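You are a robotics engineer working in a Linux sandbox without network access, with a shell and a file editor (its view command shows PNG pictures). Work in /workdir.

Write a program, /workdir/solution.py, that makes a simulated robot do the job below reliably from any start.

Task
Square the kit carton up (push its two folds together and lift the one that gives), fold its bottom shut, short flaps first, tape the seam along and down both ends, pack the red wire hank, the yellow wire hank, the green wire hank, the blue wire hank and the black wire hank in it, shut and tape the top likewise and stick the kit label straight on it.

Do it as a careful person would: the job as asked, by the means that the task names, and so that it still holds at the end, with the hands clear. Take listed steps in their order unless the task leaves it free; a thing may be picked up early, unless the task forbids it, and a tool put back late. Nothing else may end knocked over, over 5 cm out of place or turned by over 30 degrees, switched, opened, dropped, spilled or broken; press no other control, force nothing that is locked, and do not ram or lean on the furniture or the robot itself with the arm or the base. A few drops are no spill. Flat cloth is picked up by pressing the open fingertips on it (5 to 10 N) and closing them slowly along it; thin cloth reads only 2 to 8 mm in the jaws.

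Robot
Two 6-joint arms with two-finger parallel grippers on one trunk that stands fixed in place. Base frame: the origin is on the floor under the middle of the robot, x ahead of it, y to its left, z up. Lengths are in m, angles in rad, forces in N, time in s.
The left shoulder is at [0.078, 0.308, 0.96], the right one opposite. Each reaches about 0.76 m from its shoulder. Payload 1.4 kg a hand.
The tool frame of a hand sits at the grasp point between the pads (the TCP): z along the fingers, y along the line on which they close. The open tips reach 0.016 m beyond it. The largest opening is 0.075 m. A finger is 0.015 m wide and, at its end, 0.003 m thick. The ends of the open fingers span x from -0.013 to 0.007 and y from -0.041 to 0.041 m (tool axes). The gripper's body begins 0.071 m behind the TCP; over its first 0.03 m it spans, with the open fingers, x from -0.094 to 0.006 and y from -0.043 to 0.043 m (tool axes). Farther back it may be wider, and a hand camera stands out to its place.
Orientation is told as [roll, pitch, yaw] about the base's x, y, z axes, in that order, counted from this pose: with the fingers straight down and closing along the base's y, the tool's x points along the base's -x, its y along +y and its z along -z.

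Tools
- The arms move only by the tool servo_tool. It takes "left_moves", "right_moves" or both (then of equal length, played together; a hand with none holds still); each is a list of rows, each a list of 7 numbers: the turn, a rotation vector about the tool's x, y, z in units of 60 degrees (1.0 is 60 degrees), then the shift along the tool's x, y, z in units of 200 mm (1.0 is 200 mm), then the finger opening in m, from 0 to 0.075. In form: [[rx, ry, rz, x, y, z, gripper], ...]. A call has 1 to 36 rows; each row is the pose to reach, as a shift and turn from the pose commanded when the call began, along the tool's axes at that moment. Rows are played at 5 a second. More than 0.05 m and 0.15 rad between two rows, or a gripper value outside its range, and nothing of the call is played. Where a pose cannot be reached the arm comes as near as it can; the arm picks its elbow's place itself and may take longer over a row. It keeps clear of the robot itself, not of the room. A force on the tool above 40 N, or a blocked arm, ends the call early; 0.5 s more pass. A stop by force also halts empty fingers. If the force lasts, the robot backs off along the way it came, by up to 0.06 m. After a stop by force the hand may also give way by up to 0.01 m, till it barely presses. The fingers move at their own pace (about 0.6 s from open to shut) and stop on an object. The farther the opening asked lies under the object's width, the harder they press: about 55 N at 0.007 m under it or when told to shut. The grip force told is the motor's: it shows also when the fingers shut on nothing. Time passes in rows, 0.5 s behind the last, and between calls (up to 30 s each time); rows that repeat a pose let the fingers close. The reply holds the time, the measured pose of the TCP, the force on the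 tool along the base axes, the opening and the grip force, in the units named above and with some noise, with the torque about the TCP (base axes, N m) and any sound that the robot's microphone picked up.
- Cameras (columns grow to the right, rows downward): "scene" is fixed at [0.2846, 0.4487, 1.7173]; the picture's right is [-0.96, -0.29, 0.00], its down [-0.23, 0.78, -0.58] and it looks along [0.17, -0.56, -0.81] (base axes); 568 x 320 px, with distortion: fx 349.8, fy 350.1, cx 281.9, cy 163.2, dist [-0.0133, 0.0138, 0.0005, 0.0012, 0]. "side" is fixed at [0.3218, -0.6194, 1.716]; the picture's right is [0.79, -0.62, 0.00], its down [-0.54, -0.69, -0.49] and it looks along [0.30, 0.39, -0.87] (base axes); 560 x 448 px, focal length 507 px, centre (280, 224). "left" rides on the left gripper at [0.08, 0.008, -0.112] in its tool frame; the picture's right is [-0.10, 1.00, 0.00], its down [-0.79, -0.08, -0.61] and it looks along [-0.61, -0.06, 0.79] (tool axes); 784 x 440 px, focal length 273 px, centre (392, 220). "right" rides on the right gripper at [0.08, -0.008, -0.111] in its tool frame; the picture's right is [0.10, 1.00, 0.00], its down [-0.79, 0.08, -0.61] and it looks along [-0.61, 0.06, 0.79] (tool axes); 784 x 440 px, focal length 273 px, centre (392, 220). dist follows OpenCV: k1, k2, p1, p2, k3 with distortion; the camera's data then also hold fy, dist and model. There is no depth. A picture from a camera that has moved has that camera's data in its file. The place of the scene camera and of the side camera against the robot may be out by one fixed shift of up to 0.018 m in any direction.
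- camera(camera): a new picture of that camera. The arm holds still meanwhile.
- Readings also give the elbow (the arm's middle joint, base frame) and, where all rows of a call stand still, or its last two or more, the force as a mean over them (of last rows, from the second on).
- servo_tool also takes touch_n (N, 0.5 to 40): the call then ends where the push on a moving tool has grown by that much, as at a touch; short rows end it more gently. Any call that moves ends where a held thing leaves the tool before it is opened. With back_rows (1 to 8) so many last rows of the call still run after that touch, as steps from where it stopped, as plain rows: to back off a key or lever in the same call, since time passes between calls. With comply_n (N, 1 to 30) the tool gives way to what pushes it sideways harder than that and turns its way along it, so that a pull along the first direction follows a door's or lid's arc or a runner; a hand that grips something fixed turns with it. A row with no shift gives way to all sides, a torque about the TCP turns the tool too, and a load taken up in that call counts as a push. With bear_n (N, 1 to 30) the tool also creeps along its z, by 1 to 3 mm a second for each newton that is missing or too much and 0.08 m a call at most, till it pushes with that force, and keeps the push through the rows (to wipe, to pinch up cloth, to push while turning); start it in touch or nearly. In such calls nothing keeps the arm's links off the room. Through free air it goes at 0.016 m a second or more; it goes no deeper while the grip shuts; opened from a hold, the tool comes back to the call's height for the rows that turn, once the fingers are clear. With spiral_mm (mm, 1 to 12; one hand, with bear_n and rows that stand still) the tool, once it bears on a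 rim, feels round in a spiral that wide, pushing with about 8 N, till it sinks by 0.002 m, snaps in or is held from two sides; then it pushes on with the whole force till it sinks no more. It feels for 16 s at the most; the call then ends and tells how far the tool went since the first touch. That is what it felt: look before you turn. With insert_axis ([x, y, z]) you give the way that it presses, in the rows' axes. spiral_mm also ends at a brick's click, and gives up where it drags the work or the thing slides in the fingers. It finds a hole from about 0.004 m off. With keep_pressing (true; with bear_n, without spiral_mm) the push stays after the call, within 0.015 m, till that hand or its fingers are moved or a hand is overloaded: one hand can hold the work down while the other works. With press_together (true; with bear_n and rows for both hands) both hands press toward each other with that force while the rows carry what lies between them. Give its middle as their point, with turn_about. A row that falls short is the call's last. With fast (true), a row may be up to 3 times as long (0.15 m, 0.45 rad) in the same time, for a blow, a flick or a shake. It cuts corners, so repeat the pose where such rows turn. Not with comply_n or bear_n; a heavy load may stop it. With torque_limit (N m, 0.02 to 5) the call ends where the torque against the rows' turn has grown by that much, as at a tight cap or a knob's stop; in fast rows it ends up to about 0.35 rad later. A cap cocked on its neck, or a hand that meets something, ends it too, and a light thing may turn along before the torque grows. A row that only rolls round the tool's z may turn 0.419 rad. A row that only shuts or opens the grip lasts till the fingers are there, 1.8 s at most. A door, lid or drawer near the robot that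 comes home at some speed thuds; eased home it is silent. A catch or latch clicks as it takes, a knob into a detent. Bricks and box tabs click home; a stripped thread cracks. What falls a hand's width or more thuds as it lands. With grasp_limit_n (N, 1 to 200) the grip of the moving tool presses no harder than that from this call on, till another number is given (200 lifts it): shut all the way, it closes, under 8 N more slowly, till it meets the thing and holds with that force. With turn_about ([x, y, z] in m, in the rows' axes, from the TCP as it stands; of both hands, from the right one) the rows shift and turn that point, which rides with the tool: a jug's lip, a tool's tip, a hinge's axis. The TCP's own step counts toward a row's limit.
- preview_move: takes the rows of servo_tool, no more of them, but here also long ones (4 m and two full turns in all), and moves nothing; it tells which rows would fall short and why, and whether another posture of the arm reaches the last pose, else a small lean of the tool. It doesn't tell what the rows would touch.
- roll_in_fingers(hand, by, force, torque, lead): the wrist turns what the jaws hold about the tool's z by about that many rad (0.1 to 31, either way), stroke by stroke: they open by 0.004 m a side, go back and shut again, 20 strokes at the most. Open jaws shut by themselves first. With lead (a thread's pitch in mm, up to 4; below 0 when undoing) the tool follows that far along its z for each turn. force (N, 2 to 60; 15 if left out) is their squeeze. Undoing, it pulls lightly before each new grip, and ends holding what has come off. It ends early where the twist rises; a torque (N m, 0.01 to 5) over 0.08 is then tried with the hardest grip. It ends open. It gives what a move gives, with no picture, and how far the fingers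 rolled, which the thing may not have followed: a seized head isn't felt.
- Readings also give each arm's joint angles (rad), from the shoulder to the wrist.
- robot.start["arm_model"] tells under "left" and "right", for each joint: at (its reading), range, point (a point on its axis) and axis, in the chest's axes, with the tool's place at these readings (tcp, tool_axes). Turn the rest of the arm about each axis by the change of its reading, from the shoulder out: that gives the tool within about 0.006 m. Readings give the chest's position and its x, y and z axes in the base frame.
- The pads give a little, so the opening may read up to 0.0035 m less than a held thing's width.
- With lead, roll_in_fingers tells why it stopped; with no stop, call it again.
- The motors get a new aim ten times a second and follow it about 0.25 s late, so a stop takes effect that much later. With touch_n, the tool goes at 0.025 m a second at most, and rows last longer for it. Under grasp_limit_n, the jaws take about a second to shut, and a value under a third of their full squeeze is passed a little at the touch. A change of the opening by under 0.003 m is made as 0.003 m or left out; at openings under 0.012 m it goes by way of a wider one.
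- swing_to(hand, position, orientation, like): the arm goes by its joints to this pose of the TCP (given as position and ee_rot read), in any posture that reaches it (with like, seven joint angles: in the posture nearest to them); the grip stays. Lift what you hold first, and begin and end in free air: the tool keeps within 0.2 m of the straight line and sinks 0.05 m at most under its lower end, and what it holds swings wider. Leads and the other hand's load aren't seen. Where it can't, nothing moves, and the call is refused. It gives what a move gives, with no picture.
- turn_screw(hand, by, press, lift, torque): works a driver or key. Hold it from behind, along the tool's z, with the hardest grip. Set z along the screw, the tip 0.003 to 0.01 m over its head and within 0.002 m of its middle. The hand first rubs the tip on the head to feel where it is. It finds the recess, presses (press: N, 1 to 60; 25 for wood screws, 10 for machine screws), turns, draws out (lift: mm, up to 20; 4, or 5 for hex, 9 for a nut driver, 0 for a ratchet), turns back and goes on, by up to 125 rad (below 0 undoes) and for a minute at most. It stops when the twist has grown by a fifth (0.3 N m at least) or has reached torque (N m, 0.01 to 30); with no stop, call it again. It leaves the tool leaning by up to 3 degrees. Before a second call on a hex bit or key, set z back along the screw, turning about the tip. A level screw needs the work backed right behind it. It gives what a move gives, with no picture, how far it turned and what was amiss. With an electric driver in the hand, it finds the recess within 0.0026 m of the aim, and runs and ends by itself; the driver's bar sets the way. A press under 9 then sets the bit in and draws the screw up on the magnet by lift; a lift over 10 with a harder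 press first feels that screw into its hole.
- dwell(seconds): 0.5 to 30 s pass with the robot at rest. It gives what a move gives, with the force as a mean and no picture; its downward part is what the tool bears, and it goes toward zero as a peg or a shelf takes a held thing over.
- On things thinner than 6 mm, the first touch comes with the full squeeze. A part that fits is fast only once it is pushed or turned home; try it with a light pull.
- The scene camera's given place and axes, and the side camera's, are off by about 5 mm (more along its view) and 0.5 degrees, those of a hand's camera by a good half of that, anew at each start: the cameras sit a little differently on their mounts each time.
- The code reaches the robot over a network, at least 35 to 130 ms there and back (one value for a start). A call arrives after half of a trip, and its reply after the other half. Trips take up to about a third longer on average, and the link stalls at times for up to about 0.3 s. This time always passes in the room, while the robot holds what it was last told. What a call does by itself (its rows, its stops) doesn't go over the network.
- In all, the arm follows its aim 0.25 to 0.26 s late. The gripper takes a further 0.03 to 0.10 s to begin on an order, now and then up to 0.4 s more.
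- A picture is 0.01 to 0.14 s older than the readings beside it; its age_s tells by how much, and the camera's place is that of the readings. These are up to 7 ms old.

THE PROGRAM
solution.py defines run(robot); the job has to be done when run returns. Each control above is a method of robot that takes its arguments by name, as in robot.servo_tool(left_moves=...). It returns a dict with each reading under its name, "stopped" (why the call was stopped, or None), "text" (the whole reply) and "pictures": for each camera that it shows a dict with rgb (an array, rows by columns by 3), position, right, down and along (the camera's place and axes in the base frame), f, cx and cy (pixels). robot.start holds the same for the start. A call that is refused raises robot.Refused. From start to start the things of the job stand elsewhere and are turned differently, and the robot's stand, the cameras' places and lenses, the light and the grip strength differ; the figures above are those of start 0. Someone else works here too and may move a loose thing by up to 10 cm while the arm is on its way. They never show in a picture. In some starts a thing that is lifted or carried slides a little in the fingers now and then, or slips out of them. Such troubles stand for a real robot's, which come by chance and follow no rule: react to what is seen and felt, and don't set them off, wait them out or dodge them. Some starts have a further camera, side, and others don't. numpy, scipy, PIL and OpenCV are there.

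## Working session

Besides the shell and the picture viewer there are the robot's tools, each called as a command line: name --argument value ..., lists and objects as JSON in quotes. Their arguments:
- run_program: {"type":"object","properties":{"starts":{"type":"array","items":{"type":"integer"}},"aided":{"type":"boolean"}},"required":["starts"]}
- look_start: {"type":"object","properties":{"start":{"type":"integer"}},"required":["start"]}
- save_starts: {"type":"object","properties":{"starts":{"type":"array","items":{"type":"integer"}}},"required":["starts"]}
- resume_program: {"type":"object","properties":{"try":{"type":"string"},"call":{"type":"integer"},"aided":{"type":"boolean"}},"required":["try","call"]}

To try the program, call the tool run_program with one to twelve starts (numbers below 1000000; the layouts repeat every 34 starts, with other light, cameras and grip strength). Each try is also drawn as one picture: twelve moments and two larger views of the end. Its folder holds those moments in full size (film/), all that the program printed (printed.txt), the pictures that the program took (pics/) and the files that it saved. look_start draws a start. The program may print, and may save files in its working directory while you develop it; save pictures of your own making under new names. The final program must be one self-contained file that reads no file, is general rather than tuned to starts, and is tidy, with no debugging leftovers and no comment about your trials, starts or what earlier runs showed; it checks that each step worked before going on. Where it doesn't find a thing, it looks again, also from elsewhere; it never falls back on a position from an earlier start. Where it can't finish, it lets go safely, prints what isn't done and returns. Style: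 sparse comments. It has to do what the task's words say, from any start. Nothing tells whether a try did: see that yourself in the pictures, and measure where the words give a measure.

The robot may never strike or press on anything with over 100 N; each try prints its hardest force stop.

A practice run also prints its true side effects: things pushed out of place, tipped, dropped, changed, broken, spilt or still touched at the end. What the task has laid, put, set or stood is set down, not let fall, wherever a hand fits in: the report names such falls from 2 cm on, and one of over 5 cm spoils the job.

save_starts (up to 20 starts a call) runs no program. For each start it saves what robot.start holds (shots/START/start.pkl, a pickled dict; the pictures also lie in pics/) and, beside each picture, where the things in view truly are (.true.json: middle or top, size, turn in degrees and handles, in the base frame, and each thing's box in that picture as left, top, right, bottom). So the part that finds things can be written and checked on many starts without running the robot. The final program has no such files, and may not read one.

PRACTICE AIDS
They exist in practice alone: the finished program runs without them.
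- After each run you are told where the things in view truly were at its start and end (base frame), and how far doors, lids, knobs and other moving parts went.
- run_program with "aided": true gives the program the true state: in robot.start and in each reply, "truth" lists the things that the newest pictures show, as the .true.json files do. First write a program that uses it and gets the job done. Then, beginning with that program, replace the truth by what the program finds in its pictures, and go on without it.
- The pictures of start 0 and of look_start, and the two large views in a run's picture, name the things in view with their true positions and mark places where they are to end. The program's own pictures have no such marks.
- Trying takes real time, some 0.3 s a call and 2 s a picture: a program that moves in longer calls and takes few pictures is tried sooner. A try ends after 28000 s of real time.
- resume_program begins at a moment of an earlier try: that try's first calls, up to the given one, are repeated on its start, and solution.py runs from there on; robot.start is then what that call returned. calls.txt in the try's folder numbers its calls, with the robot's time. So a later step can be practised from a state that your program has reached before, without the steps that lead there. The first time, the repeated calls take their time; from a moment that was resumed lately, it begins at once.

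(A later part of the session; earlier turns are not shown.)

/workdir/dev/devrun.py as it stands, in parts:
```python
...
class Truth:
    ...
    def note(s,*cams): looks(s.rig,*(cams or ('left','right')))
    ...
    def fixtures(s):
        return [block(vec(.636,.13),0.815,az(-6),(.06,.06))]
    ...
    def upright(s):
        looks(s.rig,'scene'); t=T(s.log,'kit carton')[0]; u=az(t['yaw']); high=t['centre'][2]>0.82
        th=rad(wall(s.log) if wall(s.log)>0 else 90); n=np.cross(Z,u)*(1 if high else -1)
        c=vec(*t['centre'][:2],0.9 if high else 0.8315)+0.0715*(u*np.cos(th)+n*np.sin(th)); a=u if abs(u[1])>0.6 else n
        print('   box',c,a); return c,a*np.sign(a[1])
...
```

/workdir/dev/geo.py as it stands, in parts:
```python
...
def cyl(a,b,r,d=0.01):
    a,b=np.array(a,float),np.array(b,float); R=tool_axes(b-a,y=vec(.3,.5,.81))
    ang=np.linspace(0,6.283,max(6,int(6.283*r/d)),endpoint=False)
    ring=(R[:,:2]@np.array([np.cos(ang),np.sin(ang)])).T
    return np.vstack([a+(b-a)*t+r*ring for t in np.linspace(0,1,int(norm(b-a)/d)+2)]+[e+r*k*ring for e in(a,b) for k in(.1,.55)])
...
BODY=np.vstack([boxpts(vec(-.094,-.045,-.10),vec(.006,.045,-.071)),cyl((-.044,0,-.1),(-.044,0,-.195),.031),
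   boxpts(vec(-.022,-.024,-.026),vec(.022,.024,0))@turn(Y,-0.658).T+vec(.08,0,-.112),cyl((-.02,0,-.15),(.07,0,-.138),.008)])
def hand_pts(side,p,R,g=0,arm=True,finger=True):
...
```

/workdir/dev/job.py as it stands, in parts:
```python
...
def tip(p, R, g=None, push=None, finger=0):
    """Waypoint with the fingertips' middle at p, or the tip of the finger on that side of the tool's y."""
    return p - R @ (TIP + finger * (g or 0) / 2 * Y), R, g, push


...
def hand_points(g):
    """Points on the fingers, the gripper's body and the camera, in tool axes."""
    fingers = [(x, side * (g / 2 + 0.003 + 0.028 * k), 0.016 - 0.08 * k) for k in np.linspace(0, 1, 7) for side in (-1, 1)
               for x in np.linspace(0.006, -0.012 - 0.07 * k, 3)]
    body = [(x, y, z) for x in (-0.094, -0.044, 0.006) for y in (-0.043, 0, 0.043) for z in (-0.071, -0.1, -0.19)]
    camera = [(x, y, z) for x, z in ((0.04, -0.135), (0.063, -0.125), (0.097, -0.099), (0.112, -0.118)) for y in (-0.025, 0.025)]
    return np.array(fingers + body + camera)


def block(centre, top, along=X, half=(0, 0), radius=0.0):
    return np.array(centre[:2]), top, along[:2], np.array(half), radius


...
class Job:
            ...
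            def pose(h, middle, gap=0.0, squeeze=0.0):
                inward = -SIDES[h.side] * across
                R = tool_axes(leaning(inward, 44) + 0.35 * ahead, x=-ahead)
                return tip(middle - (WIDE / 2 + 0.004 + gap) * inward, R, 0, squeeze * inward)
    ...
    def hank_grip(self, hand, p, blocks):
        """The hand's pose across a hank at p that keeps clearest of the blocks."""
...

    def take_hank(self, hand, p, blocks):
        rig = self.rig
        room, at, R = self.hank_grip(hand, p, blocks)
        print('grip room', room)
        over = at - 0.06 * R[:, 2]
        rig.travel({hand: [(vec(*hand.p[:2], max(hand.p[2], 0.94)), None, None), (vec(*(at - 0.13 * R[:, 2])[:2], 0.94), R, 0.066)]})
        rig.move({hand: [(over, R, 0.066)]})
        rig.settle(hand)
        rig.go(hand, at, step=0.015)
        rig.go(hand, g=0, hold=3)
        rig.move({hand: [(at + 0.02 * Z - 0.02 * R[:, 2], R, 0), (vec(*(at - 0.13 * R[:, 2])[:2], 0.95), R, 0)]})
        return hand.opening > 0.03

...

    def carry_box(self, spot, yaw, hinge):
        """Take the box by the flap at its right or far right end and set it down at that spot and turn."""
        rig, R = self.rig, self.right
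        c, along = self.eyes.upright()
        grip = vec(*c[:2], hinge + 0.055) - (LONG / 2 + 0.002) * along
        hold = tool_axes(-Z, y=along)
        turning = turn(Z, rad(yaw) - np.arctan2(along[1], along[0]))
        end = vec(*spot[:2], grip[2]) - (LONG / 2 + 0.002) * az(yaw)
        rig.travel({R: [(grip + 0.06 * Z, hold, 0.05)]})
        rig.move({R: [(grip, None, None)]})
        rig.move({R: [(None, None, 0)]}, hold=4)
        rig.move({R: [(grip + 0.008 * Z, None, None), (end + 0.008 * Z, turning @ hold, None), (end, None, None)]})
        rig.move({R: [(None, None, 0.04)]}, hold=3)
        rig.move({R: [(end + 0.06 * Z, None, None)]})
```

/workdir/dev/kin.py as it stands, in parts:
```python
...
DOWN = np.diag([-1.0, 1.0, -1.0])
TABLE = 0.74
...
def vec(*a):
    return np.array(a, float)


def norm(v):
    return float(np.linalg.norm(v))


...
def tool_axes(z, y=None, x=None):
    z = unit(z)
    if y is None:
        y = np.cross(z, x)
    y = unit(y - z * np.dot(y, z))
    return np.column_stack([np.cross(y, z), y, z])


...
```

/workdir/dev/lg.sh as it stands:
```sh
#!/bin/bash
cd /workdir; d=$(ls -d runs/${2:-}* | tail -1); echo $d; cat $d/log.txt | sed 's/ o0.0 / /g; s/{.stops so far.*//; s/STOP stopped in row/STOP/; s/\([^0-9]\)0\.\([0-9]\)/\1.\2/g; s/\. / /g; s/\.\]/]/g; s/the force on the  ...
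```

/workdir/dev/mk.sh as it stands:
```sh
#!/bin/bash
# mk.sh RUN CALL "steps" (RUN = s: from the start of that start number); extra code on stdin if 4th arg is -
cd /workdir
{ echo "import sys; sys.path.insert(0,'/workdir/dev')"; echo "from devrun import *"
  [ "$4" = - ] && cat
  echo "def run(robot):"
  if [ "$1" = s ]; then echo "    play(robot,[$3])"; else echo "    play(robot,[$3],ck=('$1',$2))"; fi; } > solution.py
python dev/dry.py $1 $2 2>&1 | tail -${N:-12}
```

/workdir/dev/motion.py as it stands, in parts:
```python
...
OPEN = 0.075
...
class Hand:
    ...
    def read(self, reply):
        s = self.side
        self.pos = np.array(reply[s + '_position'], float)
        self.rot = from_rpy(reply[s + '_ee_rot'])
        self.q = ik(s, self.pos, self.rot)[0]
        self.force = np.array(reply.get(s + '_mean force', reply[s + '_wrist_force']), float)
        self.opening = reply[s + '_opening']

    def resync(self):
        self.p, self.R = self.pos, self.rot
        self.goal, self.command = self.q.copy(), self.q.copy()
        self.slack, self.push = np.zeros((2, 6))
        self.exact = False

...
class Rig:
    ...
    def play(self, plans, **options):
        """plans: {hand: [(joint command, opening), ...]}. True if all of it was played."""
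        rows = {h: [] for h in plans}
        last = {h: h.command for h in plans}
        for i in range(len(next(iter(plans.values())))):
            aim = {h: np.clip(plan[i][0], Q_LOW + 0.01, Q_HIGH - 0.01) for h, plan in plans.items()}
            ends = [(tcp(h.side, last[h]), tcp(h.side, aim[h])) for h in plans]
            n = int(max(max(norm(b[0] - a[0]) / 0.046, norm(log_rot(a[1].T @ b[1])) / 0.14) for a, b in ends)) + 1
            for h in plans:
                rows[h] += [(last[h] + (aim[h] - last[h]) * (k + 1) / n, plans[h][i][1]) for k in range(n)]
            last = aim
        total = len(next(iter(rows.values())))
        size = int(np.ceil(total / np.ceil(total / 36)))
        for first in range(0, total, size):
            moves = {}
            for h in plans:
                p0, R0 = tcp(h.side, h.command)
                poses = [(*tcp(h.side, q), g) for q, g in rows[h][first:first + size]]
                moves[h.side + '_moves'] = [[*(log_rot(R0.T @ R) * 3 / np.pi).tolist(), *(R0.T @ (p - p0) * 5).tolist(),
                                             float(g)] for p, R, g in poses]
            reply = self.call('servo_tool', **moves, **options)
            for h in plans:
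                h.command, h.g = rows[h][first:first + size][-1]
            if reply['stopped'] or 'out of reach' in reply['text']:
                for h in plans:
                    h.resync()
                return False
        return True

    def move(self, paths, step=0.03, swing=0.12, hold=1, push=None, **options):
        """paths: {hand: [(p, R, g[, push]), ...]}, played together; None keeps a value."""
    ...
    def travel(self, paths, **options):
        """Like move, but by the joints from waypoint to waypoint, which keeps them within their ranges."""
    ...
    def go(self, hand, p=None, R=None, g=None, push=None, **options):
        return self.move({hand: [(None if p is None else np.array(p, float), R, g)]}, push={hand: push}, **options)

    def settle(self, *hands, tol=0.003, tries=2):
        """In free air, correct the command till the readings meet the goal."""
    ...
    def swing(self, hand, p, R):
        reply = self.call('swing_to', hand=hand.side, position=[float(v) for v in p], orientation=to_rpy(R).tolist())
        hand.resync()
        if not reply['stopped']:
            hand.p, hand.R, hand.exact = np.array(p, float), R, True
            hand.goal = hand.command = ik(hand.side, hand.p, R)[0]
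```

View /workdir/out/a.png

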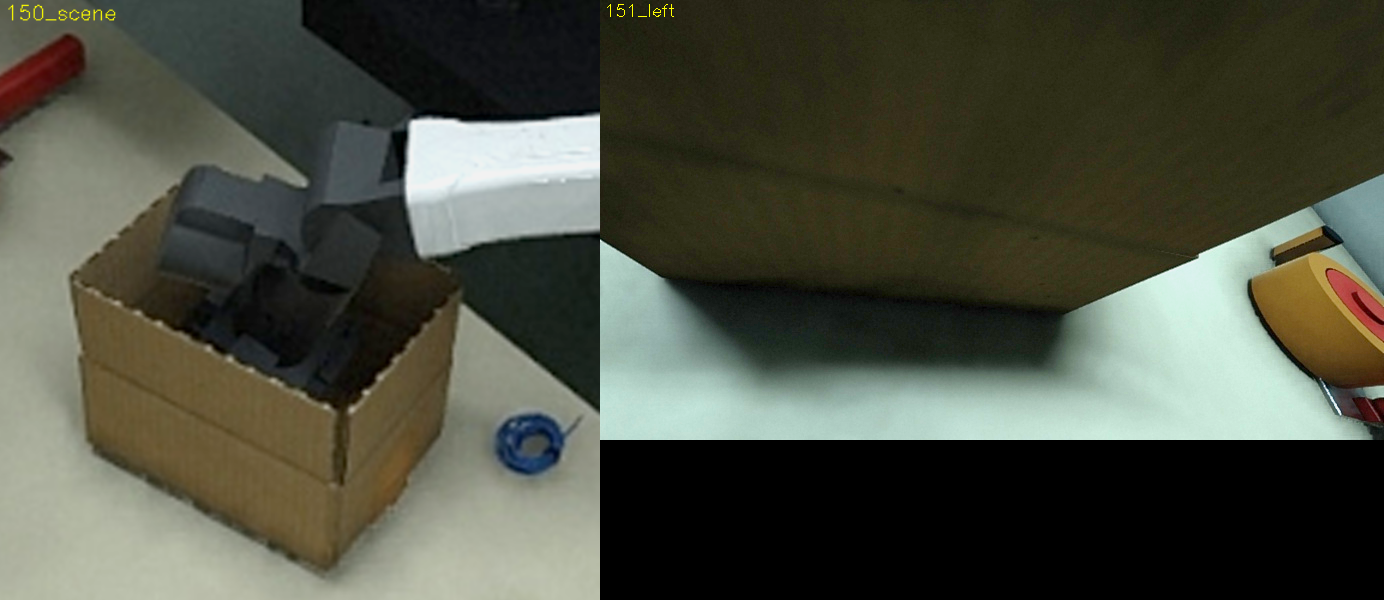

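```bash
cd /workdir; python - <<'E'
s=open('dev/motion.py').read()
s=s.replace("""                for h in plans:
                    h.resync()
                return False
""","""                for h in plans:
                    h.resync()
                    if not reply['stopped']:
                        self.swing(h, h.pos, h.rot)
                return False
""")
open('dev/motion.py','w').write(s)
s=open('dev/geo.py').read()
s=s.replace("cyl((-.02,0,-.15),(.07,0,-.138),.008)","cyl((-.02,0,-.125),(.07,0,-.123),.009)")
open('dev/geo.py','w').write(s)
s=open('dev/job.py').read()
s=s.replace("((0.04, -0.135), (0.063, -0.125), (0.097, -0.099), (0.112, -0.118))","((0.035, -0.115), (0.065, -0.113), (0.097, -0.099), (0.112, -0.118))")
i=s.index("    def take_hank("); j=s.index("    def carry_box(")
s=s[:i]+'''    def hover(self, hand, at, R, g=None):
        """Come from above to 6 cm short of that pose."""
        self.rig.travel({hand: [(vec(*hand.p[:2], max(hand.p[2], 0.96)), None, None), (vec(*(at - 0.15 * R[:, 2])[:2], 0.96), R, g)]})
        self.rig.move({hand: [(at - 0.06 * R[:, 2], R, g)]})
        self.rig.settle(hand)

    def withdraw(self, hand):
        at, R = hand.p, hand.R
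        self.rig.move({hand: [(at + 0.02 * Z - 0.02 * R[:, 2], R, None), (vec(*(at - 0.15 * R[:, 2])[:2], 0.96), R, None)]})

    def take_hank(self, hand, p, blocks):
        rig = self.rig
        room, at, R = self.hank_grip(hand, p, blocks)
        print('grip room', room)
        self.hover(hand, at, R, OPEN)
        rig.go(hand, at, step=0.015)
        rig.go(hand, g=0, hold=3)
        self.withdraw(hand)
        return hand.opening > 0.03

    def lay_hank(self, hand, p, blocks):
        room, at, R = self.hank_grip(hand, p, blocks)
        self.hover(hand, at, R)
        self.rig.go(hand, at + 0.003 * Z, step=0.012)
        self.rig.go(hand, g=hand.opening + 0.015, hold=2)
        self.withdraw(hand)

    def shift_hank(self, near, to):
        hanks = self.eyes.hanks()
        c, along = self.eyes.upright()
        p = min(hanks, key=lambda h: norm(h - near))
        blocks = [block(h, TABLE + 0.026, radius=0.026) for h in hanks if h is not p] + self.eyes.fixtures()
        blocks += [block(c, TABLE + 0.165, along, (0.104, 0.074))]
        self.take_hank(self.left, p, blocks)
        self.lay_hank(self.left, to, blocks)

    def put_in(self, hand, c, along, a, side, height):
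        rig = self.rig
        across = side * np.cross(Z, along)
        slot = vec(*c[:2], TABLE + height) + a * along
        R = tool_axes(-Z + 0.04 * across + (0.1 + 3 * a) * along, x=across)
        up = lambda h: h * Z - h * 0.6 * R[:, 2] * (1, 1, 0)
        way = [tip(slot + 0.01 * across + up(0.2 - height), R), tip(slot + 0.015 * across + up(0.135 - height), R),
               tip(slot + 0.033 * across + up(0.085 - height), R), tip(slot + 0.035 * across, R)]
        rig.travel({hand: way[:1]})
        rig.settle(hand)
        rig.move({hand: way[1:]}, step=0.015)
        self.eyes.note('scene')
        rig.go(hand, g=hand.opening + 0.009, hold=2)
        rig.move({hand: way[2::-1]}, step=0.025)

    def pack(self):
        L = self.left
        self.rig.travel({self.right: [(vec(0.3, -0.38, 1.02), DOWN, OPEN)]})
        for a, side, height in ((0.029, -1, 0.036), (-0.029, -1, 0.034), (0.029, 1, 0.036), (-0.029, 1, 0.034), (0, -1, 0.04))[:4]:
            c, along = self.eyes.upright()
            hanks = [h for h in self.eyes.hanks() if norm((h - c)[:2]) > 0.1]
            p = min(hanks, key=lambda h: norm(h - vec(0.06, 0.3, 0.75)))
            blocks = [block(h, TABLE + 0.026, radius=0.026) for h in hanks if h is not p] + self.eyes.fixtures()
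            self.take_hank(L, p, blocks + [block(c, TABLE + 0.165, along, (0.104, 0.074))])
            self.put_in(L, c, -along, a, side, height)

'''+s[j:]
s=s.replace("0.066","0.075")
open('dev/job.py','w').write(s)
E
N=3 dev/mk.sh 063 129 "('shift_hank',vec(.305,-.012,.75),vec(.31,.2,.75)),('carry_box',vec(.415,-.1,0),112,0.83),'pack'"
```

```text
motion.Failed: the left hand cannot reach [ 0.431 -0.121  0.956] [-0.77  1.12  0.24  1.36  0.07 -0.8 ]
25 line 361 gap 0.117 {'l': -0.0}
34 line 361 gap 0.142 {'l': -0.04}
```

resume_program --try "runs/063_start20" --call 129 --aided true

```text
start 20: the program ran to its end; ended at 383 s after 84 calls; force stops 0; side effects: none; picture: runs/065_start20/film.png
truly, at the start (base frame, m): kit carton middle [0.497, -0.132, 0.742], turned -83.0 degrees; wire hank middle [0.654, -0.028, 0.753], turned -131.0 degrees; kit carton inside top [0.458, -0.137, 0.813], turned -83.0 degrees; wire hank middle [0.385, 0.316, 0.753], turned -86.0 degrees; wire hank middle [0.45, 0.219, 0.753], turned 1.0 degrees; wire hank middle [0.305, -0.012, 0.753], turned -104.0 degrees; wire hank middle [0.444, 0.095, 0.753], turned 32.0 degrees; kit label middle [0.598, 0.134, 0.815], turned -96.0 degrees; kit carton left bottom flap middle [0.416, -0.112, 0.748], turned to 0.0 degrees (shut 90.0, open 0.0); kit carton front bottom flap middle [0.416, -0.142, 0.742], turned to 0.0 degrees (shut 90.0, open 0.0); kit carton back bottom flap middle [0.434, -0.281, 0.751], turned to 0.0 degrees (shut 90.0, open 0.0); kit carton left wall middle [0.493, -0.102, 0.748], turned to 2.0 degrees (shut 90.0, open 0.0); kit carton right bottom flap middle [0.442, -0.31, 0.744], turned to -0.0 degrees (shut 90.0, open 0.0); kit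 carton back wall middle [0.515, -0.27, 0.751], turned to 178.0 degrees (shut 90.0, open 0.0); kit carton right wall middle [0.518, -0.3, 0.744], turned to 2.0 degrees (shut 90.0, open 0.0); kit carton left top flap middle [0.57, -0.092, 0.748], turned to 0.0 degrees (shut 90.0, open 0.0)
truly, at the end (base frame, m): kit carton middle [0.507, -0.068, 0.787], turned -63.0 degrees; wire hank middle [0.654, -0.028, 0.753], turned -131.0 degrees; kit carton inside top [0.443, -0.1, 0.748], turned -63.0 degrees; wire hank middle [0.392, -0.079, 0.76], turned -62.0 degrees; wire hank middle [0.482, -0.093, 0.759], turned -149.0 degrees; wire hank middle [0.427, -0.127, 0.759], turned 72.0 degrees; wire hank middle [0.459, -0.049, 0.76], turned -127.0 degrees; kit label middle [0.598, 0.134, 0.815], turned -96.0 degrees; kit carton front top flap middle [0.508, -0.068, 0.869], turned to -1.4 degrees (shut 90.0, open 0.0); kit carton left top flap middle [0.396, -0.007, 0.865], turned to 0.4 degrees (shut 90.0, open 0.0); kit carton back top flap middle [0.379, -0.125, 0.869], turned to 5.8 degrees (shut 90.0, open 0.0); kit carton right top flap middle [0.488, -0.191, 0.865], turned to -4.3 degrees (shut 90.0, open 0.0); kit carton left wall middle [0.396, -0.007, 0.787], turned to 92.6 degrees (shut 90.0, open 0.0); kit carton back wall middle [0.376, -0.127, 0.787], turned to 87.4 degrees (shut 90.0, open 0.0); kit carton left bottom flap middle [0.41, -0.039, 0.746], turned to 89.8 degrees (shut 90.0, open 0.0); kit carton front bottom flap middle [0.475, -0.084, 0.742], turned to 90.2 degrees (shut 90.0, open 0.0)
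truly, parts that move: kit carton left bottom flap turns from 90 (shut) to 0 (open) degrees: 0 at the start, 0 to 89.9 on the way, 89.8 at the end; kit carton front bottom flap turns from 90 (shut) to 0 (open) degrees: 0 at the start, 0 to 90.2 on the way, 90.2 at the end; kit carton back bottom flap turns from 90 (shut) to 0 (open) degrees: 0 at the start, 0 to 90.1 on the way, 90 at the end; kit carton left wall turns from 90 (shut) to 0 (open) degrees: 2 at the start, 2 to 92.6 on the way, 92.6 at the end; kit carton right bottom flap turns from 90 (shut) to 0 (open) degrees: -0 at the start, -0 to 89.9 on the way, 89.9 at the end; kit carton back wall turns from 90 (shut) to 0 (open) degrees: 178 at the start, 87.4 to 178 on the way, 87.4 at the end; kit carton right wall turns from 90 (shut) to 0 (open) degrees: 2 at the start, 2 to 92.6 on the way, 92.6 at the end; kit carton left top flap turns from 90 (shut) to 0 (open) degrees: 0 at the start, 0 to 0.5 on the way, 0.4 at the end
```

```bash
cd /workdir; H=220 dev/lg.sh 150 | grep -v "cam " | awk '/^      C\[/{split($0,a," F|  K| K| L| R"); if(a[1]==p) next; p=a[1]} {print}'; cat runs/065*/printed.txt | tail -3
```

```text
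runs/065_start20
== ('shift_hank', array([ .305, -.012,  .75 ]), array([.31, .2 , .75]))
   hanks [ .654 -.028  .753] [.385 .316 .753] [.45  .219 .753] [ .305 -.012  .753] [.444 .095 .753]
   box [ .44  -.151  .832] [ .017 -1     0   ]
grip room .016597950632341096
#132 t236.0  L[.308 -.01 .96 ][0 0 -2.74] F[-4 8 -1] o.0747 e[0 1 0][0 0 0]
      C[.511, -.153, .787] yaw-89.0 tilt90 FTF=1 KTF=1 LTF=0 LW=93 RBF=90 RTF=-4 RW=93
#133 t237.8  L[.304 -.009 .817][-.02 0 -2.75] F[0 0 3] o.0747 e[-3 2 -3][1 0 0]
#134 t238.9  L[.308 -.011 .818][-0 0 -2.75] F[4 -7 -1] o.0747 e[0 0 -2][0 0 -1]
#135 t240.5  L[.306 -.008 .761][-.02 0 -2.74] F[-1 -2 7] o.0747 e[-1 3 1][1 0 0]
#136 t242.3  L[.308 -.01 .761][-.01 0 -2.74] F[-1 -1 6] o.0453 e[0 1 1][0 0 0]
#137 t245.0  L[.313 -.012 .961][.01 .01 -2.75] F[1 -0 -4] o.0453 e[5 -1 1][0 -1 -1]
#138 t250.6  L[.308 .204 .957][.02 .01 -.38] F[9 -4 2] o.0453 e[1 3 -3][1 0 0]
#139 t252.5  L[.304 .204 .819][.02 .01 -.38] F[0 -1 2] o.0453 e[-3 3 -1][1 0 0]
#140 t253.5  L[.312 .2 .821][0 -.01 -.38] F[-6 0 1] o.0453 e[5 -2 1][0 -1 0]
#141 t254.5  L[.307 .201 .819][-0 0 -.38] F[-0 -2 3] o.0453 e[0 0 -1][0 0 0]
#142 t256.4  L[.305 .202 .762][-0 0 -.38] F[-0 -1 4] o.0453 e[-2 1 -1][0 0 0]
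#143 t258.0  L[.305 .202 .763][-0 0 -.38] F[0 -0 0] o.0605 e[-2 0 0][0 0 0]
#144 t260.4  L[.31 .201 .96 ][-0 -.01 -.39] F[1 -0 -3] o.0605 e[3 0 0][0 0 0]
CHECKPOINT 144
== ('carry_box', array([ .415, -.1  ,  0   ]), 112, .83)
   box [ .44  -.151  .832] [ .017 -1     0   ]
#146 t262.0  R[.442 -.253 .945][0 0 .02] F[-14 -0 -5] o.0496 e[0 0 -1][0 0 0]
#147 t263.2  R[.439 -.253 .883][0 .01 .02] F[0 1 3] o.0496 e[-2 0 -2][0 1 0]
#148 t265.3  R[.441 -.253 .883][.01 .01 .02] F[0 1 4] o.0025 e[-1 0 -2][0 1 0]
      C[.509, -.149, .787] yaw-87.0 tilt90 FBF=90 FTF=1 KBF=90 KTF=1 RBF=90 RTF=-1 RW=93
#149 t267.3  R[.453 -.192 .884][.01 0 .38] F[4 1 6] o.0025 e[-1 3 -1][1 0 0]
      C[.482, -.074, .788] yaw-67.0 tilt90 FBF=90 FTF=1 KBF=90 KTF=1 RBF=90 RTF=-1 RW=93
#150 t268.9  R[.453 -.192 .883][.01 0 .39] F[0 -0 4] o.0397 e[-1 2 -2][1 0 0]
      C[.482, -.074, .787] yaw-67.0 tilt90 FBF=90 FTF=1 KBF=90 KTF=1 RBF=90 RTF=-4 RW=93
#151 t270.4  R[.454 -.192 .945][.01 -.01 .39] F[-11 -3 -4] o.0397 e[1 3 0][1 0 0]
CHECKPOINT 151
== pack
#152 t273.0  R[.298 -.381 1.02 ][.01 .01 0 ] F[7 -1 4] o.0747 e[-2 -1 0][0 0 0]
   box [ .415 -.099  .832] [ .391 -.921  0   ]
   hanks [ .654 -.028  .753] [.385 .316 .753] [.45  .219 .753] [.313 .194 .753] [.444 .095 .753]
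grip room .025
#155 t274.5  L[.311 .195 .961][-0 -.01 -.41] F[-7 4 -4] o.075 e[1 -1 1][0 0 -1]
#156 t276.3  L[.306 .195 .819][-0 .01 -.41] F[1 -1 4] o.075 e[-4 0 -1][0 1 -1]
#157 t277.4  L[.313 .194 .821][0 -.01 -.39] F[-6 2 2] o.075 e[3 -1 1][0 0 0]
#158 t278.4  L[.31 .195 .82 ][0 0 -.39] F[1 -0 4] o.075 e[0 0 0][0 0 1]
#159 t280.0  L[.308 .196 .76 ][0 .01 -.39] F[-0 -0 4] o.075 e[-3 1 0][0 0 1]
#160 t281.7  L[.308 .196 .76 ][0 0 -.39] F[0 -1 4] o.0459 e[-2 1 0][0 0 1]
#161 t284.1  L[.315 .195 .961][0 -.01 -.39] F[0 1 -5] o.0459 e[5 0 1][0 -1 1]
#162 t286.9  L[.409 -.112 .952][-.33 -.01 .39] F[-9 9 -4] o.0459 e[-1 -3 -4][0 0 0]
#163 t288.0  L[.409 -.109 .95 ][-.32 0 .4 ] F[12 -12 3] o.0459 e[-1 1 -6][1 1 0]
#164 t289.0  L[.414 -.113 .969][-.38 -.03 .39] F[10 -10 4] o.0459 e[3 -3 13][-2 -2 0]
#165 t292.4  L[.424 -.121 .849][-.2 -.15 .44] F[0 4 22] o.0459 e[33 16 57][3 -10 3]
      C[.488, -.073, .787] yaw-67.0 tilt84 FBF=90 FTF=1 KBF=90 KTF=1 RBF=90 RTF=-4 RW=93
#167 t294.0  L[.39 -.138 .791][-.18 .04 .41] F[-5 6 5] o.0549 e[-1 -1 -1][0 0 1]
      C[.493, -.069, .795] yaw-66.0 tilt93 FBF=90 KBF=90 LBF=90 RBF=90 RTF=-4 RW=93
#168 t296.6  L[.41 -.112 .961][-.35 -.02 .39] F[1 -2 -3] o.0549 e[-1 -2 5][-1 -1 0]
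      C[.495, -.068, .787] yaw-66.0 tilt90 FTF=-1 KBF=90 LTF=0 LW=93 RTF=-4 RW=93
   box [ .428 -.094  .832] [ .407 -.914  0   ]
   hanks [ .654 -.028  .753] [.385 .316 .753] [.45  .219 .753] [ .406 -.127  .759] [.444 .095 .753]
grip room .025
#171 t300.6  L[.374 .317 .959][0 .03 .05] F[10 0 3] o.075 e[-8 1 -1][0 2 0]
#172 t302.4  L[.378 .318 .819][0 .01 .05] F[0 -0 4] o.075 e[-4 2 -1][0 1 0]
#173 t303.4  L[.383 .315 .82 ][-0 -0 .05] F[-9 2 1] o.075 e[1 0 0][0 0 0]
#174 t305.1  L[.379 .315 .76 ][-0 .01 .05] F[-0 2 4] o.075 e[-3 -1 0][0 1 0]
#175 t306.7  L[.379 .315 .759][-0 .01 .05] F[-1 2 5] o.0527 e[-3 -1 -1][0 0 0]
#176 t309.1  L[.386 .315 .96 ][-0 -.01 .05] F[1 1 -4] o.0527 e[4 -1 0][0 -1 0]
#177 t312.4  L[.406 -.072 .954][-.22 -.03 .41] F[-12 10 -5] o.0527 e[-3 -3 -2][0 0 -1]
#178 t313.5  L[.408 -.071 .956][-.22 -.03 .42] F[1 -1 -4] o.0527 e[0 -1 0][0 0 0]
#179 t317.1  L[.424 -.086 .836][-.11 -.13 .48] F[0 4 16] o.0527 e[42 -3 46][-1 -11 3]
      C[.503, -.076, .786] yaw-66.0 tilt80 FBF=90 KBF=90 LBF=90 LTF=0 LW=93
#181 t318.7  L[.385 -.09 .788][-.03 .03 .44] F[3 -3 5] o.0617 e[2 -7 -2][-1 -1 1]
      C[.512, -.071, .793] yaw-65.0 tilt92 FBF=90 KBF=90 LBF=90 LTF=0 LW=93 RBF=90
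#182 t321.6  L[.407 -.069 .961][-.22 -.04 .42] F[7 -7 4] o.0617 e[-1 1 5][0 0 0]
      C[.513, -.07, .787] yaw-65.0 tilt90 FTF=-1 KBF=90 LBF=90 LW=93 RTF=-4
   box [ .447 -.097  .832] [ .423 -.906  0   ]
   hanks [ .654 -.028  .753] [ .397 -.077  .76 ] [.45  .219 .753] [ .431 -.126  .759] [.444 .095 .753]
grip room .025
#185 t324.8  L[.445 .223 .958][0 .01 -.19] F[14 -4 3] o.0747 e[-2 3 -2][0 1 1]
#186 t326.6  L[.444 .223 .816][0 .02 -.2 ] F[0 0 3] o.0747 e[-3 3 -4][0 1 0]
#187 t327.6  L[.446 .22 .817][0 0 -.21] F[8 -1 -2] o.0747 e[-1 0 -3][0 0 0]
#188 t328.7  L[.447 .219 .818][0 0 -.2] F[1 0 -5] o.0747 e[0 -1 -2][0 0 0]
#189 t330.5  L[.444 .219 .758][0 .01 -.2 ] F[0 0 4] o.0747 e[-3 -1 -2][0 1 0]
#190 t332.5  L[.445 .219 .758][-0 .01 -.2 ] F[-0 1 5] o.0459 e[-2 -1 -2][0 1 0]
#191 t335.2  L[.45 .218 .961][-0 -.01 -.2 ] F[-12 4 -4] o.0456 e[3 -1 1][0 -1 0]
#192 t340.8  L[.458 -.108 .954][.31 .07 -2.7 ] F[2 -2 3] o.0456 e[0 -7 -2][-1 0 0]
#193 t341.9  L[.454 -.097 .945][.26 .07 -2.7 ] F[8 -10 1] o.0456 e[-4 4 -11][2 1 0]
#194 t342.9  L[.461 -.102 .962][.31 .09 -2.68] F[7 -8 1] o.0456 e[3 -1 7][-1 -1 0]
#195 t346.5  L[.493 -.098 .859][.25 .01 -2.7 ] F[-2 7 24] o.0456 e[1 7 67][-3 1 0]
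      C[.513, -.07, .788] yaw-65.0 tilt90 FBF=90 FTF=-3 KTF=26 LW=93 RBF=90 RTF=-4 RW=93
#197 t349.3  L[.494 -.095 .865][.25 0 -2.7 ] F[-2 2 -1] o.0546 e[2 10 73][-4 1 0] {'left hand out of reach, approached as far as the arm can': "row 1 
      C[.514, -.07, .787] yaw-65.0 tilt90 FBF=90 FTF=-1 KTF=7 RBF=90 RTF=-4 RW=93
#198 t350.1 swing_to L[.494 -.095 .865][.25 0 -2.7 ] F[-0 0 -0] o.0546
#199 t353.0  L[.46 -.102 .965][.32 .08 -2.68] F[-1 3 -5] o.0546 e[2 -1 9][-1 -1 0]
      C[.511, -.069, .787] yaw-64.0 tilt90 FBF=90 FTF=-1 KTF=6 LW=93 RTF=-4 RW=93
   box [ .445 -.097  .832] [ .438 -.899  0   ]
   hanks [ .654 -.028  .753] [ .395 -.079  .76 ] [ .486 -.093  .759] [ .429 -.127  .759] [.444 .095 .753]
grip room .006560369399838508
#202 t359.4  L[.44 .098 .956][-.03 -.06 .03] F[11 -6 2] o.0747 e[-1 3 -4][1 0 0]
#203 t361.5  L[.437 .096 .817][.01 .01 .04] F[-1 0 4] o.0747 e[-4 1 -3][1 1 0]
#204 t362.5  L[.442 .094 .82 ][0 -0 .04] F[-11 6 1] o.0747 e[0 -1 0][0 0 0]
#205 t364.1  L[.438 .096 .758][0 .01 .03] F[0 -2 4] o.0747 e[-3 1 -1][0 1 0]
#206 t365.8  L[.439 .096 .758][0 .01 .03] F[2 -2 4] o.0471 e[-2 1 -2][0 1 0]
#207 t368.4  L[.444 .096 .964][-.05 -.08 .03] F[-2 -0 -5] o.0471 e[3 1 4][0 -1 0]
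#208 t374.4  L[.44 -.067 .954][.14 .09 -2.68] F[-6 6 -2] o.0471 e[0 -1 -2][0 0 0]
#209 t377.8  L[.465 -.053 .847][.06 -0 -2.69] F[4 -2 26] o.0471 e[-2 1 57][-3 1 0]
      C[.51, -.07, .788] yaw-64.0 tilt90 FBF=90 FTF=-1 KBF=90 KTF=21 LBF=90 LW=93
#211 t380.1  L[.464 -.053 .854][.07 -.02 -2.69] F[-4 4 -1] o.0561 e[-2 1 64][-4 2 0] {'left hand out of reach, approached as far as the arm can': "row
      C[.51, -.068, .787] yaw-64.0 tilt90 FBF=90 FTF=-1 KBF=90 KTF=8 LBF=90 LW=93
#212 t380.9 swing_to L[.464 -.053 .854][.07 -.02 -2.69] F[0 1 -0] o.0561
#213 t383.1  L[.441 -.067 .954][.15 .09 -2.67] F[9 -9 1] o.0561 e[1 -1 -2][0 0 0]
      C[.507, -.068, .787] yaw-63.0 tilt90 FBF=90 FTF=-1 KTF=6 LBF=90 LW=93 RTF=-4
CHECKPOINT 213
```

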